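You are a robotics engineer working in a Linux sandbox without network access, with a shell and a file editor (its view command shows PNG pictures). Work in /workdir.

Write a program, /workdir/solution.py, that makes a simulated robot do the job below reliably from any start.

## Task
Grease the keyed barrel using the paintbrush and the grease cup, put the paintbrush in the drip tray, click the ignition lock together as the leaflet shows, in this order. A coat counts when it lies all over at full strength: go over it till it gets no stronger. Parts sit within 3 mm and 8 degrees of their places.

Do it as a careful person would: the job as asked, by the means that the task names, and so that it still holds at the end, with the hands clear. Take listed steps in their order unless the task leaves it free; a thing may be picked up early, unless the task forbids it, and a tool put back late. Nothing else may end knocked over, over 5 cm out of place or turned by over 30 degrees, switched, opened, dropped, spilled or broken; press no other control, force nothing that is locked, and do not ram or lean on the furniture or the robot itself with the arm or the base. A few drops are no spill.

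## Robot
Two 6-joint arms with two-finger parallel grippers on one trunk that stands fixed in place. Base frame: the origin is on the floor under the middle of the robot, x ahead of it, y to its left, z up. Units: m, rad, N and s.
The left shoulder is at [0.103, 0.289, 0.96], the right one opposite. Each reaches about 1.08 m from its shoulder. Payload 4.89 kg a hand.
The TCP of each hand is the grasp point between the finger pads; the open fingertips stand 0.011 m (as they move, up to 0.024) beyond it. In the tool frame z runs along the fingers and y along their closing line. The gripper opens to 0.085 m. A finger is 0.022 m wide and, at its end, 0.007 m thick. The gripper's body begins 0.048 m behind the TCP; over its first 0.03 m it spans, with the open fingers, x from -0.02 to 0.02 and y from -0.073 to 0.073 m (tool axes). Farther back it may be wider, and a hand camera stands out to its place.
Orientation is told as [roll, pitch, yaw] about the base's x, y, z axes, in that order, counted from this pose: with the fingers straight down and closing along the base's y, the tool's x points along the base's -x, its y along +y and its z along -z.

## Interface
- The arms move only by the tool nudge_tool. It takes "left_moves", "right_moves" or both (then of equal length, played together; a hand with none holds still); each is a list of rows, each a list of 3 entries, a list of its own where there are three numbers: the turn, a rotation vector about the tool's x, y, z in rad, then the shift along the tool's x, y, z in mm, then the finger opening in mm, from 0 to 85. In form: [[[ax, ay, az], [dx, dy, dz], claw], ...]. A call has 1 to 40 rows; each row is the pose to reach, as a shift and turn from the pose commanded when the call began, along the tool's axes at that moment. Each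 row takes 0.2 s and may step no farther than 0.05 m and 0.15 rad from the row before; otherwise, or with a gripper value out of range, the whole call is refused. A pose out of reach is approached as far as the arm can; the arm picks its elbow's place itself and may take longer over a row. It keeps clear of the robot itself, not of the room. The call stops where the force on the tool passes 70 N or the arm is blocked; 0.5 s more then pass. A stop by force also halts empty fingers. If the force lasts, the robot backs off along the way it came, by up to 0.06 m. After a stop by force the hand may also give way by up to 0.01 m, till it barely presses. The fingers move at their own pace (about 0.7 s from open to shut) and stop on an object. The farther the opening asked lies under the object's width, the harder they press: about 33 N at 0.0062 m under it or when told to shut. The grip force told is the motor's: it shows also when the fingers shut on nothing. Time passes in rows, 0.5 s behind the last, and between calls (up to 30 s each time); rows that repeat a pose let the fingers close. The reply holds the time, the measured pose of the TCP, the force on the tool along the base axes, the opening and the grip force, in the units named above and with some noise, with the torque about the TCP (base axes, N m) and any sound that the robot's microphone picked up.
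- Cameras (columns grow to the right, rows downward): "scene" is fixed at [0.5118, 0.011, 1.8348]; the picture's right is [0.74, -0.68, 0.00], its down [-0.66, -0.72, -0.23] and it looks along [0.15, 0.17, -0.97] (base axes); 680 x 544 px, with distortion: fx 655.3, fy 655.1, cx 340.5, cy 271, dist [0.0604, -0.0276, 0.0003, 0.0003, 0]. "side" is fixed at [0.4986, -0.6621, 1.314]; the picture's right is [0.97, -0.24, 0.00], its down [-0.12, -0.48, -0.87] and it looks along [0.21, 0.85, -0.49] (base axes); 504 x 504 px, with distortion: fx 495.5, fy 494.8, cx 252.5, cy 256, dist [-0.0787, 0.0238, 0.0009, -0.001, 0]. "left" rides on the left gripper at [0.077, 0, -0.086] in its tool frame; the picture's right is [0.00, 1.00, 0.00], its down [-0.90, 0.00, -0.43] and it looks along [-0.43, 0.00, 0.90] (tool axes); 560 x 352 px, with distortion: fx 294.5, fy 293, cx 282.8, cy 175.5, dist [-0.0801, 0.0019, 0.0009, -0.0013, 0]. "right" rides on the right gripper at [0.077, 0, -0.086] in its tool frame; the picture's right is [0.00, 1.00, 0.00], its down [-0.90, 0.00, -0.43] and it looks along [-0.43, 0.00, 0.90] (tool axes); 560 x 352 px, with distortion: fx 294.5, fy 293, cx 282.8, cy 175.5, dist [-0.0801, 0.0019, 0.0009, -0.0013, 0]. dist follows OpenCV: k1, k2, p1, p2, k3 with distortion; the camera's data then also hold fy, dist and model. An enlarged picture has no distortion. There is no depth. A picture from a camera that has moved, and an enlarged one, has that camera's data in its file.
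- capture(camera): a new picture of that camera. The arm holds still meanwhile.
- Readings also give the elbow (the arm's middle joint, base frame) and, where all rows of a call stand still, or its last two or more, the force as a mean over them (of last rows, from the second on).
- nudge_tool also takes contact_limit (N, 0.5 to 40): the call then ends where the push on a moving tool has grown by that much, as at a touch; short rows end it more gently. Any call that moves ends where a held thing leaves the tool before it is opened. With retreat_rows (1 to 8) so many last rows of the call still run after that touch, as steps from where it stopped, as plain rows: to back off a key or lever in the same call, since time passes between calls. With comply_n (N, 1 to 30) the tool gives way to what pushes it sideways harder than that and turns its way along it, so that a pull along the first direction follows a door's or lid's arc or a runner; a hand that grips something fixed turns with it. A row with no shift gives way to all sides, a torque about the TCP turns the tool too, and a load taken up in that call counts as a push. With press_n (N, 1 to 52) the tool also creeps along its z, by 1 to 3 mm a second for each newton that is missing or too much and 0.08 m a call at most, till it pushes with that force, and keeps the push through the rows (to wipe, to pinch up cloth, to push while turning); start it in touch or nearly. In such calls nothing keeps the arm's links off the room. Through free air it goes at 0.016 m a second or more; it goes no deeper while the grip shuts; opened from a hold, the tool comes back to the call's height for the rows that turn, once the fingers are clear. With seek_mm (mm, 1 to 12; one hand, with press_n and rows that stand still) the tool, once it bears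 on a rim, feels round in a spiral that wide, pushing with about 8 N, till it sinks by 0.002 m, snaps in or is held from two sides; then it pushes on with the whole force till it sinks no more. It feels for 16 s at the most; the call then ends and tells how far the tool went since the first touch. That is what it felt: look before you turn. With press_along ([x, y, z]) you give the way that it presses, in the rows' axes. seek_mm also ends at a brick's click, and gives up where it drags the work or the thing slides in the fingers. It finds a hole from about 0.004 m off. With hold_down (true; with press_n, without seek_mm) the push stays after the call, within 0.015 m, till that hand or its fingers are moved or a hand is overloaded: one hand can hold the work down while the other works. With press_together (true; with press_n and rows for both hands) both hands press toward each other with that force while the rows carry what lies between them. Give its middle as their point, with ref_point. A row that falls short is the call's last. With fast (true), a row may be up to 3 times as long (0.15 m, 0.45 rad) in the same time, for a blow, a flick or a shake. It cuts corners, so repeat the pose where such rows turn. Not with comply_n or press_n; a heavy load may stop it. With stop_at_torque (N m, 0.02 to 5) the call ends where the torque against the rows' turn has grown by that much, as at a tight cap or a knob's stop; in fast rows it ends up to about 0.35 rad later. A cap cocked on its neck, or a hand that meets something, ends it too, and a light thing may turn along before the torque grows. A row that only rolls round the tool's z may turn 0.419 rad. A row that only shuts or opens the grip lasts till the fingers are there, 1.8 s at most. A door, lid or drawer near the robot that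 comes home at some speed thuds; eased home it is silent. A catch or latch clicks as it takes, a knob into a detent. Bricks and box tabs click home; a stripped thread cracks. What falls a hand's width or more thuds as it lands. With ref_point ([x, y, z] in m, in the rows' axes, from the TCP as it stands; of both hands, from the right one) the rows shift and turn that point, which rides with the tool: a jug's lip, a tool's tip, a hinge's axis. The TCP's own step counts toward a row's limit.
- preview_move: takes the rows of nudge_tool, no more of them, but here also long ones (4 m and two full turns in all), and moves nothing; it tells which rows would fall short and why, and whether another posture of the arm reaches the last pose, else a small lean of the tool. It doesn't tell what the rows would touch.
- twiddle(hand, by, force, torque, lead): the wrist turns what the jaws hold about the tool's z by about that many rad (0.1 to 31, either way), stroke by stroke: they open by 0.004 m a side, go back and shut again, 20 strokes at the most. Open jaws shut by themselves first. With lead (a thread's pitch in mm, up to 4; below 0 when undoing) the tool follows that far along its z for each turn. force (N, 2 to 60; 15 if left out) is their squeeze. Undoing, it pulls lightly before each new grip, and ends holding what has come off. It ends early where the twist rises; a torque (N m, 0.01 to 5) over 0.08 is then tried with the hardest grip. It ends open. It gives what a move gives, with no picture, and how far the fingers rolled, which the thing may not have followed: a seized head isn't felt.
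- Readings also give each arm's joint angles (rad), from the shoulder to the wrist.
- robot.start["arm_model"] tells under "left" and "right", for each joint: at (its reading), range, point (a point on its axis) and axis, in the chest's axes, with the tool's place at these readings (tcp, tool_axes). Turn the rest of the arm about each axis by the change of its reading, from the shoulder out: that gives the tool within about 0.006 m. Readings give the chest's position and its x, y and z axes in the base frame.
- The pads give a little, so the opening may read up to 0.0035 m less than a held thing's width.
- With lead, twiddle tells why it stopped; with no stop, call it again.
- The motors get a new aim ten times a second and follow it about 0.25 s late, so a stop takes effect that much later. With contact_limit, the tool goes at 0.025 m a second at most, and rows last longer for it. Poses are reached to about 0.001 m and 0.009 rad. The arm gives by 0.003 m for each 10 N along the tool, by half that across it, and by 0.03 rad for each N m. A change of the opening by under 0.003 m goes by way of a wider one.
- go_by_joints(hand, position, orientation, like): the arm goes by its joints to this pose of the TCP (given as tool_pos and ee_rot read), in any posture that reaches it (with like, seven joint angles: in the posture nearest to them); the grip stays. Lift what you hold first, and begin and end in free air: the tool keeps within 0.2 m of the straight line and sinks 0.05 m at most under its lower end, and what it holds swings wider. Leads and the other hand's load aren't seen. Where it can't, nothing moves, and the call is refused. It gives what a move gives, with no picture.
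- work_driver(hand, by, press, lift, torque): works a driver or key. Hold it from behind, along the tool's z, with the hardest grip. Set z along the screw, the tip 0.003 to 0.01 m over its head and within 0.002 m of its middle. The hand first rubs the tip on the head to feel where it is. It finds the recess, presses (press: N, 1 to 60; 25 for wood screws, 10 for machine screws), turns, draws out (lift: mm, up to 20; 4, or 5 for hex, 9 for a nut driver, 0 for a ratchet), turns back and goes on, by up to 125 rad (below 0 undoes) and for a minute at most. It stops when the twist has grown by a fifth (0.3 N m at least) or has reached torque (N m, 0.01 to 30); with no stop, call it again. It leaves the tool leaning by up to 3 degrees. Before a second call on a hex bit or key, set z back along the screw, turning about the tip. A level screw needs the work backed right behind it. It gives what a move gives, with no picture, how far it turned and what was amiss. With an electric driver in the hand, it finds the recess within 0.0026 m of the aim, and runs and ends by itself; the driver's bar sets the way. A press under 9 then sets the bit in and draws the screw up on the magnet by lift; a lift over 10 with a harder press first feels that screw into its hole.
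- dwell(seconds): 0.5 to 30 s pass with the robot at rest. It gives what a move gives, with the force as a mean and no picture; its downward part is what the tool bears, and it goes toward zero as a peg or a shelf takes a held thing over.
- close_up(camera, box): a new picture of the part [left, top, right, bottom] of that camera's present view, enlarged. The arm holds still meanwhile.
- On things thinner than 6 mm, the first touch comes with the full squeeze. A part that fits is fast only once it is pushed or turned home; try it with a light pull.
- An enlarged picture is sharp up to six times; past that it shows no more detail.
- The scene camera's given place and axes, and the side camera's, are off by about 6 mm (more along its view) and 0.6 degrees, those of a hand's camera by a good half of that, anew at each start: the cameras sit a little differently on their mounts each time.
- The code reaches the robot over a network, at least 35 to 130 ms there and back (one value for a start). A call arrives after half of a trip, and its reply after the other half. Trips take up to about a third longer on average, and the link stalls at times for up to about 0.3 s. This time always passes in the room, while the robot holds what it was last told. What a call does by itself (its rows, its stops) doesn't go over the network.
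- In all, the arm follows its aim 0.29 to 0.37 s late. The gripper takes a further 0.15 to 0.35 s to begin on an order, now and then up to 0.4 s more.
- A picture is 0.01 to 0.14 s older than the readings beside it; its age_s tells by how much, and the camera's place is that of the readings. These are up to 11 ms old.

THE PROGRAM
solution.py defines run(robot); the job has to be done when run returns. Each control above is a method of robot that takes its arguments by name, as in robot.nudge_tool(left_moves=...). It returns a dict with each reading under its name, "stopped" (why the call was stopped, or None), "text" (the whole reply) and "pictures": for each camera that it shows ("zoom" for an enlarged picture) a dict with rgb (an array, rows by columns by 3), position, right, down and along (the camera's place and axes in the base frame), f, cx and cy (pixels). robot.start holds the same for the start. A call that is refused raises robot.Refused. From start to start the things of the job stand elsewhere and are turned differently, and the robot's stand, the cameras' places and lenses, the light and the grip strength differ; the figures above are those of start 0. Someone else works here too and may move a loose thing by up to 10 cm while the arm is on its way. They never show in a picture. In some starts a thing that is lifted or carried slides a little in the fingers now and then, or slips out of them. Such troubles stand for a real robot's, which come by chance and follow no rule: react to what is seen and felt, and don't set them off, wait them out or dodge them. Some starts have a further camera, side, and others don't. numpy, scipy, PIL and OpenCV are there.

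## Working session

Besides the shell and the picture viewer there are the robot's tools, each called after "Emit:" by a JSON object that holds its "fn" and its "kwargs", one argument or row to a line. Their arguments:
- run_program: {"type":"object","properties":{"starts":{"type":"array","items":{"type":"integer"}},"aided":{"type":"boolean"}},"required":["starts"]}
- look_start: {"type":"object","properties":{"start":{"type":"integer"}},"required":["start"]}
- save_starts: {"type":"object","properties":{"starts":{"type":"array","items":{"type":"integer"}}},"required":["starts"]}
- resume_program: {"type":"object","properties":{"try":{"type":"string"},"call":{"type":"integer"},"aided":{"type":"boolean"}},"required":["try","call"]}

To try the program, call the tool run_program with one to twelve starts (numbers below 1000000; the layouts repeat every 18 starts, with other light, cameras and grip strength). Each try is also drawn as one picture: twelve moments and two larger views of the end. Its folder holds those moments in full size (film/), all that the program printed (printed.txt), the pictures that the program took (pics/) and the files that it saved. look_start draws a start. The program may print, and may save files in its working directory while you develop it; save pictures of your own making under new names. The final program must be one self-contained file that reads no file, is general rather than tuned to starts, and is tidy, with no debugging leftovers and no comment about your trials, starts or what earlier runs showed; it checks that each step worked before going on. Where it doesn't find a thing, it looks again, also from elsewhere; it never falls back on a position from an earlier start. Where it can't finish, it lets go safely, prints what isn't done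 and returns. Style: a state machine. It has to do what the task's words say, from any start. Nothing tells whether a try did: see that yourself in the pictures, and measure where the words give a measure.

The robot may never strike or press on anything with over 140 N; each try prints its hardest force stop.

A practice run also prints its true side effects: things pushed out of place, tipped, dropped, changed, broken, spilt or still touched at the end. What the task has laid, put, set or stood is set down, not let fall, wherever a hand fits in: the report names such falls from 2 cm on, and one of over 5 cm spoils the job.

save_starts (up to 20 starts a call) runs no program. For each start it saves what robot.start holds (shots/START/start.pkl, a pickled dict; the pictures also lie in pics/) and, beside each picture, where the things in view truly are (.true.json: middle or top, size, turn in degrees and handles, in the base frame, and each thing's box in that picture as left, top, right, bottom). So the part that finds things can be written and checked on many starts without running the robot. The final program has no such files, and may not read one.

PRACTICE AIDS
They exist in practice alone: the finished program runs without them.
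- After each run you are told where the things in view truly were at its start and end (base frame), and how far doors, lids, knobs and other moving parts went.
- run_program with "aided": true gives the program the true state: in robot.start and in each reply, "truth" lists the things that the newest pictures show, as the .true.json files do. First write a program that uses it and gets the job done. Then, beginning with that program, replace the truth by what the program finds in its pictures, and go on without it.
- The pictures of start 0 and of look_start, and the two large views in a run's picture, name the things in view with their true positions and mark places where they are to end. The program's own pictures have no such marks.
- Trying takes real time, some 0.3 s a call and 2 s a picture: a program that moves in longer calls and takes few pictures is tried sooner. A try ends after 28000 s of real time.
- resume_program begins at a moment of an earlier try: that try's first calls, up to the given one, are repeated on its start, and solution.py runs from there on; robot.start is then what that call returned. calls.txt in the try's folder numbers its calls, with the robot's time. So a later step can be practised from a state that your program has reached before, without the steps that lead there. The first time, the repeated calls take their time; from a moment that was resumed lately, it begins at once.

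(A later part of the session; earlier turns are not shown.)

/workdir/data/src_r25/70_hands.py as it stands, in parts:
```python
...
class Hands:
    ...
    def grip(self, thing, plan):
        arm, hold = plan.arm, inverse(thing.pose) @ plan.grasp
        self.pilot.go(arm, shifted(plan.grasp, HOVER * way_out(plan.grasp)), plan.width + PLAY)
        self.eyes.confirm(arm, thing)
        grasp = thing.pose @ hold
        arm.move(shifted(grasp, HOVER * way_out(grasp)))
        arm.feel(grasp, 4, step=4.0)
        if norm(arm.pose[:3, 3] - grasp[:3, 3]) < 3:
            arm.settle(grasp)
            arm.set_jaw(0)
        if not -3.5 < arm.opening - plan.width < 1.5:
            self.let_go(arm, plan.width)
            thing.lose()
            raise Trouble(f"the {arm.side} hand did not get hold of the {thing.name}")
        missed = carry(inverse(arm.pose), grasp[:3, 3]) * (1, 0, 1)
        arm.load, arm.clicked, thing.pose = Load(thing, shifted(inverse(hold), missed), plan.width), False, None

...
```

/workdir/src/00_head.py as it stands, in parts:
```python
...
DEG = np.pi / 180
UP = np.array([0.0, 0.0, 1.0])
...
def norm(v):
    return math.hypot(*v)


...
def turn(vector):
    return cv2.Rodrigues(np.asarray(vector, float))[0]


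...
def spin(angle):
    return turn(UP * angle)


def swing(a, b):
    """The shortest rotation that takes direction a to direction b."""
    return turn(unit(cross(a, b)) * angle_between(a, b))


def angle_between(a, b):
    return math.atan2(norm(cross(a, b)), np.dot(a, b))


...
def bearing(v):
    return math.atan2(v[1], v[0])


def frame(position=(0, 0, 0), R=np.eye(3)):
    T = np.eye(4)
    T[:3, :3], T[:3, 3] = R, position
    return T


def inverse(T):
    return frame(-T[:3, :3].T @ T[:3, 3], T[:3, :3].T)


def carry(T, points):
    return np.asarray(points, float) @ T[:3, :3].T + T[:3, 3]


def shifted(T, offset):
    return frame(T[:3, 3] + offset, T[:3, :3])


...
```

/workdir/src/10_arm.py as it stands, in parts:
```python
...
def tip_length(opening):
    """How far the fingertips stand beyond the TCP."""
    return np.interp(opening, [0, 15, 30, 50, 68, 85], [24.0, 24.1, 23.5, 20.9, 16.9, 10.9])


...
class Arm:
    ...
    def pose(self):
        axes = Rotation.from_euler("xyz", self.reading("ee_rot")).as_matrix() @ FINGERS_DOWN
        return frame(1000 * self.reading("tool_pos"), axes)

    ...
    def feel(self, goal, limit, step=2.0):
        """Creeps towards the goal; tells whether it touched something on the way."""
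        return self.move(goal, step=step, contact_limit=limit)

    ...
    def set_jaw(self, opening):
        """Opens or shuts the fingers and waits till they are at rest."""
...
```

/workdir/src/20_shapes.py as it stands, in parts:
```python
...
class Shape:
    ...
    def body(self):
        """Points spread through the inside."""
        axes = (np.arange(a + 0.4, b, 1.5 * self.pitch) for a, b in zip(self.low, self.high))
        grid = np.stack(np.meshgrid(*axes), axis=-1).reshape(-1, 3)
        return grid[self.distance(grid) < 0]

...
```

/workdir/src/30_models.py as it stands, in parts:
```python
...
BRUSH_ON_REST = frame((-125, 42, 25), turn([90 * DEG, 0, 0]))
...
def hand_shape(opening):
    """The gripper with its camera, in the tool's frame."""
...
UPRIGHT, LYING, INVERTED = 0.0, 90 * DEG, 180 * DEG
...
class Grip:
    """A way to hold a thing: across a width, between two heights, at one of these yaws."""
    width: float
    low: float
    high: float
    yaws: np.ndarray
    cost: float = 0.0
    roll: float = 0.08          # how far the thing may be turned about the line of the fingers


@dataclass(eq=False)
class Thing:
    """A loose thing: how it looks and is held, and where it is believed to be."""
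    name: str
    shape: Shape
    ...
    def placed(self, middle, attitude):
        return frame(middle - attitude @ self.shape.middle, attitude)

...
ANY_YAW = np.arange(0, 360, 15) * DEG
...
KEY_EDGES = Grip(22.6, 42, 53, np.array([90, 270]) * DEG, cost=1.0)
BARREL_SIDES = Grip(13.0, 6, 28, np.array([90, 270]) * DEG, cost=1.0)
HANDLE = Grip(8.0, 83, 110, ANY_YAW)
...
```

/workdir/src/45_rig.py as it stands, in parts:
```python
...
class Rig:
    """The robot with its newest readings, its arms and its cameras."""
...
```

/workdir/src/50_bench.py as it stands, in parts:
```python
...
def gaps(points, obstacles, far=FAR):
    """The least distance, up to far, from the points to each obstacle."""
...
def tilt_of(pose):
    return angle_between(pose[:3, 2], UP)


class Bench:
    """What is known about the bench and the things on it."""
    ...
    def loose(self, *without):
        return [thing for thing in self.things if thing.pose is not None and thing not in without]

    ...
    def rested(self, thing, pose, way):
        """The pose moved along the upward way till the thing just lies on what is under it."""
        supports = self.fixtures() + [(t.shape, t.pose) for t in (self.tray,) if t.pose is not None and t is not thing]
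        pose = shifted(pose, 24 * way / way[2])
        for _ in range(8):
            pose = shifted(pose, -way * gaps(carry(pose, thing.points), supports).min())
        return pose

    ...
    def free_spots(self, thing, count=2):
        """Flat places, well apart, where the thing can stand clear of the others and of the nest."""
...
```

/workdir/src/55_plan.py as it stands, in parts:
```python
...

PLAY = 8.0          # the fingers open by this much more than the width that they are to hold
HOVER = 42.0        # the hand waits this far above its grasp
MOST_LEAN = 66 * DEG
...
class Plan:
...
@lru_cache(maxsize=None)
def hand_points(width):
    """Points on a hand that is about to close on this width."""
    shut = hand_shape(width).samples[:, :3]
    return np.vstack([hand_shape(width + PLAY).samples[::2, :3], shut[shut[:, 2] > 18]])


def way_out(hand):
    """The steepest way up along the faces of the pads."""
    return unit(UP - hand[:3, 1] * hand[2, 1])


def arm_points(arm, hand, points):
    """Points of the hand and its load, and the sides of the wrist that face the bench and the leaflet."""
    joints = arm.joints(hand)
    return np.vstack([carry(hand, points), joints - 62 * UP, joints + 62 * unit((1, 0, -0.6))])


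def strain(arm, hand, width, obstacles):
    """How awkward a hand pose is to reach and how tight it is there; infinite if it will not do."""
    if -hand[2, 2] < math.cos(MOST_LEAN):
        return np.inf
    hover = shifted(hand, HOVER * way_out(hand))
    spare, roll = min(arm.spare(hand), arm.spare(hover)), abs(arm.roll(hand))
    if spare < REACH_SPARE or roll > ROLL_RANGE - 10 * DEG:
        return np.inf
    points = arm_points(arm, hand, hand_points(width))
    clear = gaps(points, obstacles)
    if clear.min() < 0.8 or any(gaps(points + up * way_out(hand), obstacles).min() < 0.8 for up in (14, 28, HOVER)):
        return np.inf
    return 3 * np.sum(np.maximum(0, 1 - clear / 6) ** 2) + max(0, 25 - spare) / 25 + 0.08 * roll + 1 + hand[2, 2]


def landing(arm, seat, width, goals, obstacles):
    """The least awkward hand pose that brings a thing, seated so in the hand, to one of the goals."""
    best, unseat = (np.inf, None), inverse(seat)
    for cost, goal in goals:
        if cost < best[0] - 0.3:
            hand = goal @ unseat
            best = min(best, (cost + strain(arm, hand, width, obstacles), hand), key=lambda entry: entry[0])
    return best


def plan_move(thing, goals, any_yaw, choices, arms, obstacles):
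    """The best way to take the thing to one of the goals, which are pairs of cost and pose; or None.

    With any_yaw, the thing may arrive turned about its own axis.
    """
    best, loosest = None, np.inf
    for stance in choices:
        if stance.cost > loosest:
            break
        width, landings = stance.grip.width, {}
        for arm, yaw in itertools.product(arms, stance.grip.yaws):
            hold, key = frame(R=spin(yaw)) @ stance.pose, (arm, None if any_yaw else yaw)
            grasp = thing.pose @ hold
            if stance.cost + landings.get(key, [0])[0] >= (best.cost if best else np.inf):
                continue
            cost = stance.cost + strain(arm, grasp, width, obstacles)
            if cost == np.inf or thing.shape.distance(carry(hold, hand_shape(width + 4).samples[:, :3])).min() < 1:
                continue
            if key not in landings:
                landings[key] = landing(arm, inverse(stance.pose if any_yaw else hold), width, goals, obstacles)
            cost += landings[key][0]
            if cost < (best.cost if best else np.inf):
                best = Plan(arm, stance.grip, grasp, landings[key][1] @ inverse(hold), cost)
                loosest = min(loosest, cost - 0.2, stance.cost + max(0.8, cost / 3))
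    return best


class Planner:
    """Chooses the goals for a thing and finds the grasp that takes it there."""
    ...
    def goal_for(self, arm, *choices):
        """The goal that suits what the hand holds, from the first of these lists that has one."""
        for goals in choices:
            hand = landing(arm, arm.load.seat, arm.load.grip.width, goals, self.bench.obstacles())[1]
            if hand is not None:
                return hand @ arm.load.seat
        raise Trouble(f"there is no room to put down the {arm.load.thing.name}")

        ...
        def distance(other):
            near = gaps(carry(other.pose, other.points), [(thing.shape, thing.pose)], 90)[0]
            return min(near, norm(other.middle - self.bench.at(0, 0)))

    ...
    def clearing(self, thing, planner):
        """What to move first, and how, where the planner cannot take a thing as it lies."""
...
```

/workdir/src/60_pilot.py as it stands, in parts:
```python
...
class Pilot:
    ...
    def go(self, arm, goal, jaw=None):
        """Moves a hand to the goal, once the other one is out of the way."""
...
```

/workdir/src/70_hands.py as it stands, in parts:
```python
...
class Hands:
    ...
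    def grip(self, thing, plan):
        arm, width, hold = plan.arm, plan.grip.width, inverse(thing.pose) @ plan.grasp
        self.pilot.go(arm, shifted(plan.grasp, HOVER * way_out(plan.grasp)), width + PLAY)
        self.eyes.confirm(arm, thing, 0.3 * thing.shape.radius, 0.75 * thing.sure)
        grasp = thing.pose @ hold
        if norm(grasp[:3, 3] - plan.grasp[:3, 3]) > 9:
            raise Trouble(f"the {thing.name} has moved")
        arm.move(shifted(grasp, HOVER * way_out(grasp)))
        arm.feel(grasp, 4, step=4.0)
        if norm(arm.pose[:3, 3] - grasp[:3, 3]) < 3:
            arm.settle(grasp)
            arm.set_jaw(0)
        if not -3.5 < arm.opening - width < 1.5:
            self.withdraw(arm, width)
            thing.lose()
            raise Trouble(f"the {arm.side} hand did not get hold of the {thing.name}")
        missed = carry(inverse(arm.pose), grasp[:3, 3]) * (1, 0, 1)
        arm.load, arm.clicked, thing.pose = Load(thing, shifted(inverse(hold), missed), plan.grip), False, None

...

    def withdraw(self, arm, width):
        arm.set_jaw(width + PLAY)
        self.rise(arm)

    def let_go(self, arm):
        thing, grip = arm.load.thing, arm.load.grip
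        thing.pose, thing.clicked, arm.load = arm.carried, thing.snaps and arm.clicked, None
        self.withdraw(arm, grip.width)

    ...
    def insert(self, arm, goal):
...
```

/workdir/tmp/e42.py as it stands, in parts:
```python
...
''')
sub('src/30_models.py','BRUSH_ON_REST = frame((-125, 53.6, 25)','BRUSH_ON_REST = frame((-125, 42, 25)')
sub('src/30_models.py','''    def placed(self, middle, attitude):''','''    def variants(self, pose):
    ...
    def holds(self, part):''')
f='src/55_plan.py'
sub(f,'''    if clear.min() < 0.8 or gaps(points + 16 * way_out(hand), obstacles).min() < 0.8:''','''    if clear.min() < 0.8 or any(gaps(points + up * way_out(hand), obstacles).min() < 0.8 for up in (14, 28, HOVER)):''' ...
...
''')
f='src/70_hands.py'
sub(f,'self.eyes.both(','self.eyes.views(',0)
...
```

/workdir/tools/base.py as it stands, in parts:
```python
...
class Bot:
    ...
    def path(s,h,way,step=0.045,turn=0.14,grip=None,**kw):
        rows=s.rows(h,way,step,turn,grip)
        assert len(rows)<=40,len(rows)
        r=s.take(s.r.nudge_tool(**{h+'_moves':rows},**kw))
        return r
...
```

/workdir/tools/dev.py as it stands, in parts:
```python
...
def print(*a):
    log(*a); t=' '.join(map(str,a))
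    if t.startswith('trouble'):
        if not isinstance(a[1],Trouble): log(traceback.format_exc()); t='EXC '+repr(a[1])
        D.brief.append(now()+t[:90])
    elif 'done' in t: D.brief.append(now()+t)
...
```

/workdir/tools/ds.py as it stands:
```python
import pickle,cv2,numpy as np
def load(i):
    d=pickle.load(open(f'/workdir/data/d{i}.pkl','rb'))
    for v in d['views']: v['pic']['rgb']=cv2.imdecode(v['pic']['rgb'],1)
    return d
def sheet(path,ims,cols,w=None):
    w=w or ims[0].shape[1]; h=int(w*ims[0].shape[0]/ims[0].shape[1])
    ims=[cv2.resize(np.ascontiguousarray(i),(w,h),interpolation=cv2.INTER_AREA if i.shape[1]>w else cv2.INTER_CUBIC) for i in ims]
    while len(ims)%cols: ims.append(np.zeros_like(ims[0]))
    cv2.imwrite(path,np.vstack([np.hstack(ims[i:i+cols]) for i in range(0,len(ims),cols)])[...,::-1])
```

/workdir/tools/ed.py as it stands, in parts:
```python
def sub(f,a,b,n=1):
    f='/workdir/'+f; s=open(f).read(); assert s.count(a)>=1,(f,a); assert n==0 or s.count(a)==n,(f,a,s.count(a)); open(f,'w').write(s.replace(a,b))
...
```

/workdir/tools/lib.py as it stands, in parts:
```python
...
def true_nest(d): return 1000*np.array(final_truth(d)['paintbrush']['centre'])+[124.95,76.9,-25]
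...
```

```bash
cd /workdir; awk '$2~/^#(1[3-9][0-9]|2[0-9][0-9])$/' data/r27/log3.txt | grep -v "scores\|lined up\|stopped in row" | cut -c1-190
```

```text
 372.5 #138    inspect keyed barrel [44.9 42.5  4.8] t82 y91 s0.44 raw0.44 guess[79.2 49.  41. ] | err[109.8 -88.  -28.7] Tt0 Ty7.0
 392.1 #142    inspect keyed barrel [-35.9 130.5   9.1] t0 y97 s0.64 raw0.64 guess[-36.  128.6  37.4] | err[-0.1  0.2  0.9] Tt0 Ty7.0
 392.1 #142    392 s  TAKE_BARREL
 392.1 #142    grip keyed barrel left c0.1 w6.4 a0 z40 lean0 goal [-35.2 129.9   8. ] t0 y-180
 402.2 #144    refine keyed barrel [-36.1 130.9   9.1] t0 y97 s0.65 d[-0.2  0.4  0. ][ 0.   0.  -0.8] | err[-0.3  0.6  0.9] Tt0 Ty7.0
 409.1 #148    gripped w=6.3 f=26
 410.6 #149    411 s  TAKE_BRUSH
 410.6 #149    grip paintbrush right c4.7 w8.0 a60 z84 lean30 goal [103.9  41.   22.2] t90 y-0
 417.9 #151    refine paintbrush [-125.    41.1   25.1] t90 y0 s0.68 d[ 0.  -0.6  0. ][-0.2 -0.   0. ] | err[ 0.1 -0.6  0.1] Tt16 Ty90.0
 426.5 #157    gripped w=6.4 f=26
 428.1 #158    428 s  GREASE
 428.1 #158    spot [-35.2 129.9  70. ]
 440.5 #161    refine grease cup [  -9.9 -189.3   -0. ] t0 y-1 s0.53 d[-0.  -0.3  0.1][-0.2 -0.1 -0. ] | err[-0.   0.5  0.4] Tt0 Ty-90.0
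 445.4 #163     feel right free [ -10.8 -189.7   46.5] t18 y43 F[ 0.2 -0.2 -0.8] left [ 0.6  0.5 -0.5]
 447.9 #164     feel right touched [ -11.  -189.6   40.2] t18 y43 F[-0.3  0.8  1.3] left [  0.8   0.4 -14.2]
 458.1 #170    weigh paintbrush [-47.  117.   67.7] t88 y-44 s0.47 v2 tool d[-1.6 -0.4  1.9][-0.2  2.4  0.5] | err[-1.   0.2  6.1] Tt38 Ty46.0
 458.1 #170    weigh keyed barrel [-35.8 129.6  52.5] t0 y-66 s0.48 v2 tool d[-0.2  0.  -0.6][-0.2  0.4 -0. ] | err[ 0.1 -0.4  2.3] Tt0 Ty-156.0
 468.0 #174     press 1 {'rows': 10, 'hold_down': True} [-40.2 125.   69.9] t90 y-44 F[ 0.  -0.9 -0.2]
 490.2 #181    weigh paintbrush [-48.8 115.6  76.7] t91 y-44 s0.39 v2 tool d[-5.6  0.9 -4. ][-0.  -0.6 -0. ] | err[0.5 2.4 9.4] Tt38 Ty46.0
 490.2 #181    weigh keyed barrel [-36.  132.4  55.6] t1 y114 s0.51 v2 tool d[ 2.6 -0.1 -3.3][-0.1 -0.6 -0. ] | err[-1.3  2.3  6.4] Tt0 Ty24.0
 499.0 #184     press 1 {'rows': 10, 'hold_down': True} [-39.  124.4  71.3] t90 y-44 F[-0.1 -0.1 -0.8]
 519.3 #191    weigh keyed barrel [-35.6 128.6  46.5] t1 y134 s0.59 v2 tool d[-2.1 -0.3  4.9][ 0.4  0.5 -0. ] | err[-0.4  0.3  2.3] Tt1 Ty44.0
 519.3 #192    strength 1 [[69, 56, 44, 44, 50, 64], [60, 49, 42, 40, 43, 54]]
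 529.1 #196    weigh keyed barrel [-35.9 129.6  51.7] t0 y-46 s0.55 v2 tool d[-1.   0.5  0.4][-0.3  0.2 -0. ] | err[-1.   0.5  1.5] Tt0 Ty-136.0
 529.1 #197    strength -1 [[66, 55, 42, 42, 46, 61], [58, 47, 38, 38, 42, 53]]
 529.1 #197    529 s  STOW_BRUSH
 529.1 #197  trouble: there is no room to put down the paintbrush
 529.1 #197    529 s  RECOVER
 531.7 #198     eased [-35.9 129.6  51.6] t0 y-46 F[-0.2 -0.9 -0.1]
 533.1 #199     eased [ -6.2  31.3 123. ] t90 y-44 F[-0.2 -0.2  0.2]
 538.4 #201     feel right free [-125.2   40.1   40.8] t90 y0 F[-0.2  0.4  0.1] left [-0.2  1.7  0.1]
 542.4 #204     feel right touched [-124.3   41.3   35.7] t90 y-0 F[-1.1 -0.1  1. ] left [ -0.    0.5 -14.8]
 542.4 #204     let go right w=6.4
 556.9 #209     feel left free [-34.9 130.5  15.7] t0 y45 F[0.8 0.2 0.2] left [-0.5 -0.3  0.3]
 559.5 #212    weigh keyed barrel [-34.4 130.9  13.9] t0 y45 s0.59 v2 tool d[ 0.7 -0.2  2. ][ 0.3  0.1 -0.1] | err[-0.5 -0.6  1.8] Tt0 Ty-45.0
 566.0 #216     feel left touched [-36.  130.1   9. ] t0 y45 F[0.  0.4 1. ] left [  0.7  -0.3 -11. ]
 566.0 #216     let go left w=6.3
 579.0 #223    inspect keyed barrel [-35.9 129.8   8.8] t0 y44 s0.63 raw0.63 guess[-36.  130.2  38.4] | err[ 0.  -0.2  0.6] Tt0 Ty-45.0
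 579.0 #223    579 s  SURVEY
 592.2 #231    592 s  TAKE_BRUSH
 592.2 #231    grip paintbrush right c3.4 w7.6 a90 z120 lean0 goal [103.9  41.   16.2] t90 y-0
 606.8 #233    refine paintbrush [-125.2   41.4   25.1] t90 y0 s0.75 d[-0.1 -0.4  0. ][-0.2 -0.   0. ] | err[-0.  -0.4  0. ] Tt23 Ty90.0
 615.1 #239    gripped w=5.8 f=26
 616.6 #240    617 s  STOW_BRUSH
 619.9 #242    refine drip tray [  99.1 -102.4   -2. ] t0 y2 s0.56 d[ -4.7 -12.9  -0. ][-0.2  0.1  1.9] | err[ -3.  -12.6  -0.6] Tt0 Ty-90.0
 624.2 #244     feel right free [94.9 28.  23.6] t90 y2 F[-0.3 -0.2  0.7] left [0.1 0.1 0.2]
 628.7 #246     feel right touched [95.9 28.2 11.7] t90 y2 F[-0.1 -0.2  0.6] left [-0.9 -0.1 -5.7]
 628.7 #246     let go right w=5.8
 630.4 #247      MOVED drip tray [918.  -7. 747.] [912.  -7. 744.] -90.0 -90.0 None
 632.7 #249    633 s  STAND_BARREL
 632.7 #249    633 s  SURVEY
 638.4 #256    638 s  FIT_PART
 638.4 #256    grip switch base left c0.9 w32.4 a0 z13 lean0 goal [ 0.  0. 10.] t0 y0
 660.0 #258    refine switch base [-175.  -109.2   -0.3] t0 y-77 s0.63 d[ 0.4 -0.5  0.1][-0.1 -0.  -0.1] | err[ 1.  -0.3  0.3] Tt0 Ty-167.0
 668.7 #264    gripped w=32.1 f=27
 671.1 #266  trouble: the switch base slipped out of the left hand
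 671.1 #266    671 s  RECOVER
 672.5 #267     eased [-175.1 -109.6   77.9] F[0.7 0.  0.1]
 673.8 #268     eased [-414.2 -642.8  280.4] F[-0.3  0.4  0.6]
 673.8 #268    674 s  SURVEY
 695.3 #279    inspect switch base [-182.  -114.3   -0.6] t0 y-117 s0.72 raw0.72 guess[-178.2 -107.1   11.7] | err[0.1 0.  0.1] Tt0 Ty153.0
 695.3 #279    695 s  FIT_PART
 695.3 #279    grip switch base left c0.9 w32.4 a0 z13 lean0 goal [ 0.  0. 10.] t0 y0
 720.6 #282    refine switch base [-182.8 -114.7   -0.6] t0 y-117 s0.62 d[-0.8 -0.3  0.1][-0.1  0.1 -0.6] | err[-0.6 -0.3  0.1] Tt0 Ty153.0
 724.9 #284     let go left w=40.8
 728.3 #287  trouble: the left hand did not get hold of the switch base
 728.3 #287    728 s  RECOVER
 729.6 #288     eased [-179.7 -114.3   79.3] F[0.2 0.  0. ]
 731.0 #289     eased [-416.5 -641.3  279.1] F[-0.6  0.  -0.3]
 731.0 #289    731 s  SURVEY
```

```bash
cd /workdir; awk '$2~/^#(28[0-9]|29[0-9]|30[0-9]|31[0-9])$/' data/r27/log3.txt | cut -c1-220 | head -40; sed -n 278,290p runs/027_start3/calls.txt | cut -c1-400; echo; awk '$2~/^#(52[0-9]|53[0-9]|54[0-9])$/' data/r27/log0.txt | cut -c1-200; echo;  awk '$2~/^#(27[5-9]|28[0-9]|29[0-9]|30[0-5])$/' data/r27/log15.txt | cut -c1-200
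```

```text
 720.6 #282    refine switch base [-182.8 -114.7   -0.6] t0 y-117 s0.62 d[-0.8 -0.3  0.1][-0.1  0.1 -0.6] | err[-0.6 -0.3  0.1] Tt0 Ty153.0
 724.9 #284     let go left w=40.8
 728.3 #287  trouble: the left hand did not get hold of the switch base
 728.3 #287    728 s  RECOVER
 729.6 #288     eased [-179.7 -114.3   79.3] F[0.2 0.  0. ]
 731.0 #289     eased [-416.5 -641.3  279.1] F[-0.6  0.  -0.3]
 731.0 #289    731 s  SURVEY
 753.1 #300    inspect switch base [-182.2 -114.    -0.6] t0 y-117 s0.71 raw0.71 guess[-178.2 -107.1   11.7] | err[-0.1  0.4  0.1] Tt0 Ty153.0
 753.1 #300    scores [0.61, 0.47, 0.4, 0.32, 0.75, 0.55, 0.26, 0.34]
 753.1 #300    753 s  FIT_PART
 753.1 #300    grip switch base left c0.9 w32.4 a0 z13 lean0 goal [ 0.  0. 10.] t0 y0
 776.5 #303    refine switch base [-182.5 -114.9   -0.5] t0 y-117 s0.63 d[-0.3 -1.   0.1][-0.1  0.  -0.9] | err[-0.3 -0.6  0.2] Tt0 Ty153.0
 784.9 #309    gripped w=31.2 f=27
 793.0 #312     feel left free [ 0.2  1.3 25.4] t0 y0 F[-1.   0.   0.4] left [-0.3 -1.3  0.6]
 798.4 #315    weigh switch base [ 0.1  0.7 26.9] t0 y2 s0.54 v2 tool d[-0.  -0.2 -1.3][ 0.5 -0.2 -1.1] | err[ 0.5 -0.7  1.5] Tt0 Ty-89.0
 802.6 #318     lined up [ 0.1 -0.1 22.5] t0 y-0 goal [ 0.4  0.3 10.2] t0 y0
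 805.0 #319      ~ ['stopped in row 8 (left hand): the force on the tool changed by as much as was asked; the commanded pose now li']
 805.0 #319     feel left touched [ 0.2  0.2 11. ] t0 y-0 F[0.7 0.8 1.7] left [ 0.3  0.1 -3.7]
 805.0 #319     let go left w=31.2
278 695.3 s nudge_tool
279 695.4 s close_up
280 715.0 s nudge_tool
281 720.6 s nudge_tool
282 720.7 s close_up
283 722.0 s nudge_tool
284 724.9 s nudge_tool
285 725.8 s nudge_tool
286 726.8 s nudge_tool
287 728.3 s nudge_tool
288 729.6 s nudge_tool
289 731.0 s nudge_tool
290 736.3 s nudge_tool

1321.5 #522    refine switch base [-0.5 -0.2 10.1] t0 y1 s0.64 d[-0.8  0.1 -0. ][ 0.3 -0.   1. ] | err[-0.2 -0.4  0.2] Tt0 Ty-89.0
1321.5 #522   1322 s  SURVEY
1333.7 #530    scores [0.62, 0.56, 0.33, 0.6, 0.45, 0.59, 0.68, 0.31]
1333.7 #530   1334 s  FIT_PART
1333.7 #530    grip contact rotor left c2.9 w22 a0 z13 lean0 goal [ 0.  0. 24.] t0 y-15
1348.5 #531      MOVED contact rotor [643. 351. 749.] [692. 366. 749.] -116.0 -116.0 0
1348.5 #532    refine contact rotor [-125.7  269.8   -0.1] t0 y-0 s0.03 d[-3.5  1.9  0. ][0. 0. 0.] | err[-51.9 -13.2  -0.3] Tt0 Ty-116.0
1348.5 #532  trouble: the contact rotor is no longer where it was
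1348.5 #532   1348 s  RECOVER
1350.3 #533     eased [-122.   268.9   79.6] F[0.  0.1 0.4]
1351.7 #534     eased [-364.6 -641.8  278.5] F[-0.2 -0.2  0.4]
1351.7 #534   1352 s  SURVEY
1369.4 #545    inspect contact rotor [-74.1 283.5  -0.3] t0 y-144 s0.81 raw0.81 guess[-75.1 279.6   8.8] | err[-0.4  0.5 -0.4] Tt0 Ty-116.0
1369.4 #545    scores [0.62, 0.56, 0.33, 0.45, 0.59, 0.68, 0.31]
1369.4 #545   1369 s  FIT_PART
1369.4 #545    grip contact rotor left c2.9 w22 a0 z13 lean0 goal [ 0.  0. 24.] t0 y-165
1378.3 #547    refine contact rotor [-73.9 283.5  -0.3] t0 y-144 s0.84 d[0.2 0.  0. ][-0.   0.1  0. ] | err[-0.2  0.5 -0.4] Tt0 Ty-116.0

 642.0 #275    refine detent ring [-0.3  0.8 34.2] t1 y-0 s0.86 d[-0.3  0.3  0.2][-0.6  0.6  0. ] | err[0.5 0.9 0.2] Tt0 Ty-30.0
 642.0 #275    642 s  SURVEY
 653.6 #283    scores [0.61, 0.43, 0.32, 0.4, 0.61, 0.37]
 653.6 #283    654 s  FIT_PART
 653.6 #283    grip ignition housing left c0.0 w24.4 a0 z20 lean0 goal [-0.  0. 29.] t0 y-0
 663.6 #284      MOVED ignition housing [845. 254. 761.] [895. 278. 761.] -84.0 -79.0 0
 663.6 #285    refine ignition housing [144.9 182.4   0. ] t0 y6 s0.03 d[15.6 11.1  0. ][-0.   0.   0.3] | err[-34.3 -12.6  -0.1] Tt0 Ty-79.0
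 663.6 #285  trouble: the ignition housing is no longer where it was
 663.6 #285    664 s  RECOVER
 665.5 #286     eased [129.8 170.2  86.3] F[-0.4  0.   0.5]
 666.8 #287     eased [-317.6 -642.5  281.4] F[-0.2  0.3  0.8]
 666.8 #287    667 s  SURVEY
 686.8 #298    inspect ignition housing [178.8 194.7   0.5] t0 y11 s0.63 raw0.63 guess[176.4 192.7  20.7] | err[-0.5 -0.3  0.3] Tt0 Ty-79.0
 686.8 #298    scores [0.61, 0.44, 0.32, 0.6, 0.38]
 686.8 #298    687 s  FIT_PART
 686.8 #298    grip ignition housing left c4.2 w24.4 a25 z35 lean25 goal [-0.  0. 29.] t0 y-0
 704.8 #300    refine ignition housing [178.2 194.7   0.5] t0 y11 s0.62 d[-0.6  0.   0.1][0.1 0.2 0.3] | err[-1.  -0.3  0.3] Tt0 Ty-79.0
 711.4 #304    gripped w=23.6 f=41
```

```bash
cd /workdir; awk '$2~/^#(3[0-9][0-9])$/' data/r27/log13.txt | grep -v "scores\|lined up\|stopped in row\|eased" | cut -c1-190 | head -50; cat tmp/t16.py; cat tools/lib.py | head -80
```

```text
 749.6 #300     feel right touched [ -24.2 -169.8   41.4] t18 y34 F[-0.5 -0.7  1.3] left [  0.1  -0.3 -16. ]
 760.0 #306    weigh paintbrush [-141.8  127.3   62.2] t92 y-57 s0.36 v2 tool d[ 1.9 -4.8 -0.8][ 0.1 -1.6  1.1] | err[-3.  -5.2 -4.4] Tt74 Ty34.0
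 760.0 #306    weigh keyed barrel [-125.3  145.7   44.4] t1 y102 s0.53 v2 tool d[ 0.7  0.  -0.3][-0.3  0.8  0. ] | err[-0.3  0.3  1.7] Tt1 Ty12.0
 769.8 #310     press 1 {'rows': 10, 'hold_down': True} [-133.6  139.3   62.1] t90 y-56 F[-2.2 -0.2 -0.7]
 773.9 #311  trouble: the keyed barrel slipped out of the left hand
 773.9 #311    774 s  RECOVER
 788.2 #316     feel right free [-124.3   42.6   41.6] t90 y0 F[ 0.2 -0.4  0.1] left [-1.1 -0.6 -0.1]
 794.3 #319     feel right touched [-124.8   42.4   26.1] t90 y0 F[0.8 1.1 0. ] left [ -0.5  -0.6 -11.6]
 794.3 #319     let go right w=7.2
 798.0 #322    798 s  SURVEY
 816.0 #333    inspect keyed barrel [-126.2  129.1    9.5] t94 y-109 s0.54 raw0.54 guess[-156.3  135.4   18. ] | err[-0.   0.5  0.5] Tt94 Ty-178.0
 816.0 #333    816 s  TAKE_BARREL
 816.0 #333    grip keyed barrel left c4.2 w13.0 a95 z11 lean8 goal [-125.2  144.9    7.4] t90 y-90
 829.8 #335    refine keyed barrel [-126.4  128.7    9.5] t94 y-109 s0.56 d[-0.3 -0.3  0. ][0.  0.1 0.1] | err[-0.4  0.1  0.6] Tt94 Ty-178.0
 836.3 #339    gripped w=13.1 f=32
 841.7 #342     feel left free [-124.4  144.7   16.1] t90 y-90 F[-0.5  0.6 -1. ] left [-0.8  0.1 -0.7]
 847.1 #345    weigh keyed barrel [-124.1  144.8   16.8] t92 y-90 s0.54 v2 tool d[-0.1  0.  -0.8][-0.7 -2.4 -0.2] | err[ 0.4 -0.2 -0.4] Tt90 Ty-86.0
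 853.3 #349     feel left touched [-124.8  145.     7.4] t90 y-90 F[0.8 0.6 0.3] left [ -0.3  -0.2 -10. ]
 853.3 #349     let go left w=13.1
 871.7 #357    inspect keyed barrel [-126.   143.6   10.4] t95 y-92 s0.54 raw0.54 guess[-154.2  145.     7.3] | err[-0.4  0.2  0.7] Tt94 Ty-113.0
 871.7 #357    grip keyed barrel left c5.5 w13.0 a65 z16 lean31 goal [-125.2  144.9   -0. ] t0 y0
 882.7 #359    refine keyed barrel [-126.8  143.2   10.4] t95 y-91 s0.56 d[-0.8 -0.4 -0. ][-0.  -0.1  0.3] | err[-1.2 -0.4  0.6] Tt94 Ty-113.0
 891.4 #365     let go left w=14.5
 895.3 #368  trouble: the left hand did not get hold of the keyed barrel
 895.3 #368    895 s  RECOVER
 898.0 #370    898 s  SURVEY
 915.2 #381    inspect keyed barrel [-125.8  144.1   10.6] t95 y-89 s0.55 raw0.55 guess[-157.6  140.7   18. ] | err[-0.3  0.3  1.1] Tt94 Ty-110.0
 915.2 #381    915 s  TAKE_BARREL
 915.2 #381  trouble: the keyed barrel cannot be taken where it lies
 915.2 #381    915 s  RECOVER
 928.6 #383    929 s  SURVEY
 933.4 #390    933 s  TAKE_BARREL
 933.4 #390  trouble: the keyed barrel cannot be taken where it lies
 933.4 #390    933 s  RECOVER
 946.4 #392    946 s  SURVEY
 946.4 #398    946 s  TAKE_BARREL
 946.4 #398  trouble: the keyed barrel cannot be taken where it lies
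 946.4 #398    946 s  RECOVER
import sys; sys.path.insert(0,'/workdir/tools')
from lib import *
class Rb:
    def __init__(s,st): s.start=st
def desc(p,th):
    if p is None: return 'NONE'
    h=inverse(th.pose)@p.grasp; tips=carry(h,[0,0,tip_length(p.grip.width)]); H=p.goal@h
    return f"{p.arm.side[0]} c{p.cost:.1f} w{p.grip.width:.0f} a{angle_between(h[:3,2],-UP)/DEG:.0f} z{tips[2]:.0f} s{angle_between(p.grasp[:3,2],-UP)/DEG:.0f} g{tilt_of(p.goal)/DEG:.0f}"
def solve_(th,planner):
    global line
    line+=f' | {th.name[-4:]} '
    for k in range(4):
        p=planner(th); line+=desc(p,th) if p else ''
        if p: return p
        o=P.in_the_way(th,planner) or th
        p=P.to_spot(o); line+=f'[stage {o.name[-4:]} '+desc(p,o)+'] '
        if p is None: return
        o.pose=p.goal
        if tilt_of(p.goal)<.6: o.pose=b.rested(o,frame(p.goal[:3,3],swing(p.goal[:3,2],UP)@p.goal[:3,:3]),UP)
for i in map(int,sys.argv[1:]):
    d=pickle.load(open(f'data/d{i}.pkl','rb')); rig=Rig(Rb(d['start'])); b=Bench(); b.nest=frame(true_nest(d)); P=Planner(rig,b)
    for th,p in zip(b.things,pickle.load(open(f'data/scan{i}.pkl','rb'))): th.pose=p
    for th,p in zip(b.parts,pickle.load(open(f'data/close{i}.pkl','rb'))): th.pose=shifted(p,UP*.4)
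    b.brush.pose=b.nest@BRUSH_ON_REST; t0=time.time(); line=f'{i:2d} '
    p=solve_(b.barrel,P.to_hold); b.barrel.pose=None
    q=solve_(b.brush,P.to_paint)
    if q: line+=f' lift{q.goal[2,3]-b.tray.pose[2,3]-8.4:.0f} tip{-q.goal[1,2]:.0f}'; b.brush.pose=b.rested(b.brush,q.goal,UP)
    b.barrel.pose=p.goal; line+=f' spot{(p.goal[:3,3]-b.nest[:3,3]).round()}'
    for th in b.parts:
        p=solve_(th,P.to_seat)
        if p is None: break
        th.pose=p.goal; b.fitted.append(th)
    print(line,f'{time.time()-t0:.0f}s',flush=True)
import glob,sys,time
for _f in sorted(glob.glob('/workdir/src/*.py')): exec(compile(open(_f).read(),_f,'exec'))
from ds import *
np.set_printoptions(precision=2,suppress=True,linewidth=170)
def overlay(view,shape,pose,im=None,col=(255,0,0),scale=2,screens=()):
    if im is None: im=cv2.resize(view.rgb.astype(np.uint8),None,fx=scale,fy=scale,interpolation=cv2.INTER_CUBIC)
    p,a=view.edges(shape,pose,screens)
    for u in (view.project(p)+.5)*scale-.5: cv2.circle(im,(int(u[0]*8),int(u[1]*8)),8,col,-1,cv2.LINE_AA,3)
    return im
def told_mount(d,s):
    st=d['start']; R=Rotation.from_euler('xyz',st[s+'_ee_rot']).as_matrix()@FINGERS_DOWN
    return inverse(frame(1000*np.array(st[s+'_tool_pos']),R))@camera_pose(st['pictures'][s])
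def truth0(d): return {t['name']:t for t in d['start']['truth']}
def calib(d,s):
    vs=[v for v in d['views'] if v['cam']==s and v['tag']=='nest']; m0=told_mount(d,s)
    views=[View(v['pic'],v['tool']@m0,215) for v in vs]
    b=1000*np.array(vs[0]['truth']['paintbrush']['centre'])
    g=frame(b+[124,78,-25])
    m,n,q=calibrate(views,m0,g)
    for v in views: v.pose=v.pose@inverse(m0)@m
    return m,n,q,views,m0,b
def groups(shape):
    out=[]
    for kind,ps in (('S',shape.solids),('H',shape.hollows),('M',shape.marks)):
        for k,p in enumerate(ps):
            if isinstance(p,Round):
                for z in sorted({p.low,p.high}): out.append(('c',f'{kind}{k} r{p.radius_at(z):.1f} z{z} at{p.at}',p,z))
                if kind=='S': out.append(('f',f'{kind}{k} flank r{p.radius}',p,None))
            else:
                cs=np.unique(np.array(list(itertools.product(*p.limits.T)),float),axis=0)
                for a,b in itertools.combinations(cs,2):
                    if np.count_nonzero(a-b)==1:
                        ax=int(np.nonzero(a-b)[0][0]); out.append(('l',f'{kind}{k} '+' '.join(f"{'xyz'[j]}={a[j]}" for j in range(3) if j!=ax),a,ax))
    return out
def dims(shape,items,reach=1.0):
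    """items: (view,pose). regress the displacement of every edge"""
    P,A,O,W=[],[],[],[]
    for v,pose in items:
        p,a,o,w=v.match(shape,pose,reach); P.append(carry(inverse(pose),p)); A.append(a@pose[:3,:3]); O.append(o); W.append(w)
    P,A,O,W=map(np.concatenate,(P,A,O,W))
    for kind,name,p,e in groups(shape):
        if kind in 'cf':
            rad=P[:,:2]-p.at; r=np.linalg.norm(rad,axis=1); ar=np.sum(A[:,:2]*rad,1)/np.maximum(r,1e-6)
            if kind=='c': m=(abs(r-p.radius_at(e))<.01)&(abs(P[:,2]-e)<.01); J=np.c_[ar,A[:,2]]; lab='dr dz'
            else: m=(abs(r-p.radius_at(P[:,2]))<.01)&(P[:,2]>p.low+.05)&(P[:,2]<p.high-.05); J=ar[:,None]; lab='dr'
        else:
            o=[j for j in range(3) if j!=e]; m=np.all(abs(P[:,o]-p[o])<.01,axis=1); J=A[:,o]; lab=' '.join('d'+'xyz'[j] for j in o)
        if m.sum()<30: continue
        x=solve(J[m],O[m],W[m],.3,np.eye(J.shape[1])*.5,np.zeros(J.shape[1])); res=O[m]-J[m]@x
        print(f'{name:36s} n={m.sum():6d} w={W[m].mean():.2f} {lab}={x} inl={np.sum(W[m]*(abs(res)<.25))/W[m].sum():.2f}')
import os
SH={'switch base':'BASE','contact rotor':'ROTOR','detent ring':'RING','ignition housing':'HOUSING','face cap':'CAP','keyed barrel':'BARREL'}
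def mounts(i,d):
    f=f'/workdir/data/cal{i}.pkl'
    if not os.path.exists(f):
        out={}
        for s in('left','right'):
            m,n,q,views,m0,b=calib(d,s); out[s]=(m,n,m0)
        pickle.dump(out,open(f,'wb'))
    return pickle.load(open(f,'rb'))
def hand_views(i,d,tag,dist=210):
    c=mounts(i,d)
    return [View(v['pic'],v['tool']@c[v['cam']][0],dist) for v in d['views'] if v['tag']==tag and v['cam']!='scene']
def final_truth(d): return d['views'][-1]['truth']
def true_pose(t):
    n=t['name']; c=1000*np.array(t['centre']); y=t['yaw']*DEG; h=1000*t['size'][2]
    y+={'switch base':np.pi/2,'ignition housing':np.pi/2,'keyed barrel':np.pi/2}.get(n,0)
    if n=='switch base': c=c+level(y)*7.4
    return frame(c-UP*h/2,spin(y))
def crop(im,view,pt,half,scale=2):
    u=(view.project(pt)*scale).astype(int); h=int(half*scale*view.f/norm(pt-view.eye))
    return cv2.resize(cv2.getRectSubPix(im,(2*h,2*h),(float(u[0]),float(u[1]))),(440,440),interpolation=cv2.INTER_AREA)
def true_nest(d): return 1000*np.array(final_truth(d)['paintbrush']['centre'])+[124.95,76.9,-25]
def tiles(d): return [View(v['pic'],camera_pose(v['pic']),1100) for v in d['views'] if v['tag']=='tile']
```

```bash
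cd /workdir; cp -r src data/src_r27; cat > tmp/e50.py <<'EOF'
import sys; sys.path.insert(0,'/workdir/tools')
from ed import *
sub('src/30_models.py','''    roll: float = 0.08          # how far the thing may be turned about the line of the fingers
''','''    roll: float = 0.08          # how far the thing may be turned about the line of the fingers
    play: float = 8.0           # how much wider than the width the fingers come and go

    @property
    def span(self):
        return self.width + self.play
''')
sub('src/30_models.py','BARREL_SIDES = Grip(13.0, 6, 28, np.array([90, 270]) * DEG, cost=1.0)','BARREL_SIDES = Grip(14.0, 6, 33, ANY_YAW, cost=1.0, play=17.0)')
sub('src/55_plan.py','''PLAY = 8.0          # the fingers open by this much more than the width that they are to hold
''','')
sub('src/55_plan.py','''def hand_points(width):
    """Points on a hand that is about to close on this width."""
    shut = hand_shape(width).samples[:, :3]
    return np.vstack([hand_shape(width + PLAY).samples[::2, :3], shut[shut[:, 2] > 18]])
''','''def hand_points(grip):
    """Points on a hand that is about to close on this grip."""
    shut = hand_shape(grip.width).samples[:, :3]
    return np.vstack([hand_shape(grip.span).samples[::2, :3], shut[shut[:, 2] > 18]])
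''')
sub('src/55_plan.py','def strain(arm, hand, width, obstacles):','def strain(arm, hand, grip, obstacles):')
sub('src/55_plan.py','arm_points(arm, hand, hand_points(width))','arm_points(arm, hand, hand_points(grip))')
sub('src/55_plan.py','def landing(arm, seat, width, goals, obstacles):','def landing(arm, seat, grip, goals, obstacles):')
sub('src/55_plan.py','strain(arm, hand, width, obstacles), hand)','strain(arm, hand, grip, obstacles), hand)')
sub('src/55_plan.py','''        width, landings = stance.grip.width, {}
        for arm, yaw in itertools.product(arms, stance.grip.yaws):''','''        grip, landings = stance.grip, {}
        for arm, yaw in itertools.product(arms, grip.yaws):''')
sub('src/55_plan.py','''strain(arm, grasp, width, obstacles)
            if cost == np.inf or thing.shape.distance(carry(hold, hand_shape(width + 4).samples[:, :3])).min() < 1:''','''strain(arm, grasp, grip, obstacles)
            if cost == np.inf or thing.shape.distance(carry(hold, hand_shape(grip.width + 4).samples[:, :3])).min() < 1:''')
sub('src/55_plan.py','hold), width, goals, obstacles)','hold), grip, goals, obstacles)')
sub('src/55_plan.py','Plan(arm, stance.grip, grasp,','Plan(arm, grip, grasp,')
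sub('src/55_plan.py','arm.load.seat, arm.load.grip.width, goals','arm.load.seat, arm.load.grip, goals')
sub('src/70_hands.py','''        arm, width, hold = plan.arm, plan.grip.width, inverse(thing.pose) @ plan.grasp
        self.pilot.go(arm, shifted(plan.grasp, HOVER * way_out(plan.grasp)), width + PLAY)''','''        arm, hold = plan.arm, inverse(thing.pose) @ plan.grasp
        self.pilot.go(arm, shifted(plan.grasp, HOVER * way_out(plan.grasp)), plan.grip.span)''')
sub('src/70_hands.py','''        arm.feel(grasp, 4, step=4.0)
        if norm(arm.pose[:3, 3] - grasp[:3, 3]) < 3:''','''        if not arm.feel(grasp, 4, step=4.0) or norm(arm.pose[:3, 3] - grasp[:3, 3]) < 3:''')
sub('src/70_hands.py','''arm.opening - width < 1.5:
            self.withdraw(arm, width)''','''arm.opening - plan.grip.width < 1.5:
            self.withdraw(arm, plan.grip)''')
sub('src/70_hands.py','''    def withdraw(self, arm, width):
        arm.set_jaw(width + PLAY)''','''    def withdraw(self, arm, grip):
        arm.set_jaw(grip.span)''')
sub('src/70_hands.py','self.withdraw(arm, grip.width)','self.withdraw(arm, grip)')
EOF
python3 tmp/e50.py; grep -n PLAY src/*.py tools/*.py
cat > tmp/t50.py <<'EOF'
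# random drops: can the planner get the thing back?
import sys; sys.path.insert(0,'/workdir/tools')
from lib import *
class Rb:
    def __init__(s,st): s.start=st
def desc(p,th):
    if p is None: return 'NONE'
    h=inverse(th.pose)@p.grasp; tips=carry(h,[0,0,tip_length(p.grip.width)])
    return f"{p.arm.side[0]} c{p.cost:.1f} w{p.grip.width:.0f} a{angle_between(h[:3,2],-UP)/DEG:.0f} z{tips[2]:.0f} s{angle_between(p.grasp[:3,2],-UP)/DEG:.0f} g{tilt_of(p.goal)/DEG:.0f}"
def drop(th,mid,heading,roll,tilt):
    best=None
    for pitch in np.arange(-30,31,2)*DEG:
        A=spin(heading)@turn([0,tilt+pitch,0])@spin(roll)
        T=b.rested(th,th.placed(np.r_[mid[:2],b.nest[2,3]+25],A),UP); z=carry(T,th.shape.body.mean(0))[2]
        if best is None or z<best[0]: best=(z,T)
    return best[1]
def lie(th,mid,heading): return drop(th,mid,heading,np.pi/2+rng.uniform(-25,25)*DEG if th is b.barrel else (rng.choice([-1,1])*np.pi/2 if th.period>4 else rng.uniform(-.4,.4)),LYING)
def solve_(th,planner):
    global line
    for k in range(5):
        p=planner(th)
        if p: line+=desc(p,th); return p
        o,p=P.clearing(th,planner); line+=f'[{o.name[-4:]} '+desc(p,o)+'] '
        if p is None: return
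        o.pose=p.goal
        if o is b.brush: continue
        if tilt_of(p.goal)<.6: o.pose=b.rested(o,frame(p.goal[:3,3],swing(p.goal[:3,2],UP)@p.goal[:3,:3]),UP)
        else: o.pose=lie(o,o.middle,bearing(p.goal[:3,2]))
    line+=' LOOP'
k=int(sys.argv[1]); how=sys.argv[2]; n=int(sys.argv[3])
for i in map(int,sys.argv[4:]):
  for rep in range(n):
    rng=np.random.default_rng(100*i+rep)
    d=pickle.load(open(f'data/d{i}.pkl','rb')); rig=Rig(Rb(d['start'])); b=Bench(); b.nest=frame(true_nest(d)); P=Planner(rig,b)
    for th,p in zip(b.things,pickle.load(open(f'data/scan{i}.pkl','rb'))): th.pose=p
    for th,p in zip(b.parts,pickle.load(open(f'data/close{i}.pkl','rb'))): th.pose=shifted(p,UP*.4)
    b.brush.pose=b.nest@BRUSH_ON_REST; t0=time.time(); th=b.parts[k]; home=th.middle
    if k<5:
        b.brush.pose=b.brush.placed(carry(b.tray.pose,(0,0,8.4)),b.tray.pose[:3,:3]@turn([LYING,0,0]))
        for q in b.parts[:k]: q.pose=b.nest@frame(q.seat*UP); b.fitted.append(q)
    th.last_seen,th.pose=th.pose,None
    for _ in range(50):
        at=b.free_spots(th)[0] if k==5 else home+(b.at(0,0)-home)*rng.uniform(0,1)
        at=at+rng.normal(0,22,3)
        T=lie(th,at,rng.uniform(0,7)) if how=='lie' else drop(th,at,rng.uniform(0,7),rng.uniform(0,7),INVERTED if how=='inv' else 0.0)
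        if gaps(carry(T,th.points),[(o.shape,o.pose) for o in b.loose(th)]).min()>0 and carry(T,th.points)[:,2].min()<b.nest[2,3]+12: break
    th.pose=T; line=f'{i:2d}.{rep} {(th.middle-b.nest[:3,3]).round()} h{bearing(T[:3,2])/DEG:.0f} t{tilt_of(T)/DEG:.0f} '
    solve_(th,P.to_hold if k==5 else P.to_seat)
    print(line,f'{time.time()-t0:.0f}s',flush=True)
EOF
export OMP_NUM_THREADS=1; (timeout 500 python3 tmp/t50.py 5 lie 1 0 1 2 3 4 5 6 7 8 > tmp/o1.txt 2>&1 &) ; timeout 500 python3 tmp/t50.py 5 lie 1 9 10 11 12 13 14 15 16 17 > tmp/o2.txt 2>&1; sleep 20; cat tmp/o1.txt tmp/o2.txt
```

```text
 0.0 [-122.  127.    7.] h7 t90 [rrel l c4.9 w14 a65 z19 s25 g0] l c0.1 w6 a0 z40 s0 g0 8s
 1.0 [-150.  136.    7.] h17 t90 [rrel l c4.6 w14 a85 z11 s8 g90] [rrel l c3.9 w14 a85 z11 s7 g90] [rrel l c4.9 w14 a65 z19 s25 g0] l c0.0 w6 a0 z40 s0 g0 42s
 2.0 [-118.  121.    7.] h71 t90 [rrel r c5.6 w14 a65 z19 s25 g0] l c0.1 w6 a0 z40 s0 g0 11s
 3.0 [-41. 109.  15.] h101 t90 [rrel l c5.4 w14 a65 z19 s25 g0] l c0.0 w6 a0 z40 s0 g0 8s
 4.0 [-54.  70.  15.] h153 t90 [rrel l c4.7 w14 a65 z19 s26 g0] l c0.1 w6 a0 z40 s0 g0 12s
 5.0 [ 40. 186.  15.] h165 t90 [rrel l c5.1 w14 a65 z19 s25 g0] l c0.0 w6 a0 z40 s0 g0 9s
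 6.0 [-134.  263.    7.] h-6 t90 [rrel l c5.3 w14 a65 z19 s25 g0] l c0.1 w6 a0 z40 s0 g0 8s
 7.0 [-20. 113.  15.] h-177 t90 [rrel l c4.2 w14 a85 z11 s7 g90] [rrel l c4.1 w14 a85 z11 s7 g90] [rrel l c5.5 w14 a65 z19 s25 g0] l c0.0 w6 a0 z40 s0 g0 50s
 9.0 [-36.  92.  15.] h65 t90 [rrel l c5.4 w14 a65 z19 s25 g0] l c0.1 w6 a0 z40 s0 g0 10s
10.0 [-42. 134.  15.] h82 t90 [rrel l c5.3 w14 a65 z19 s25 g0] l c0.0 w6 a0 z40 s0 g0 8s
11.0 [-16. 150.  15.] h2 t90 [rrel l c4.0 w14 a85 z19 s5 g90] [rrel l c5.4 w14 a65 z19 s25 g0] l c0.0 w6 a0 z40 s0 g0 23s
12.0 [-19. 128.  15.] h74 t90 [rrel l c4.5 w14 a85 z11 s8 g90] [rrel l c4.3 w23 a65 z49 s26 g0] l c0.0 w6 a0 z40 s0 g0 24s
13.0 [-134.  124.    7.] h27 t90 [rrel l c4.8 w14 a85 z11 s9 g90] [rrel l c5.0 w14 a65 z19 s25 g0] l c0.0 w6 a0 z40 s0 g0 29s
14.0 [-42. 349.   7.] h41 t90 [rrel l c5.2 w14 a65 z19 s25 g0] l c0.0 w6 a0 z40 s0 g0 6s
15.0 [-113.  293.    7.] h-119 t90 [rrel l c5.5 w14 a65 z19 s25 g0] l c0.0 w6 a0 z40 s0 g0 11s
16.0 [-66. 164.  15.] h-35 t90 [rrel r c7.4 w14 a65 z11 s26 g0] l c0.1 w6 a0 z40 s0 g0 10s
17.0 [-13.  80.  15.] h112 t90 [rrel l c7.5 w14 a55 z10 s36 g0] l c0.0 w6 a0 z40 s0 g0 12s
```

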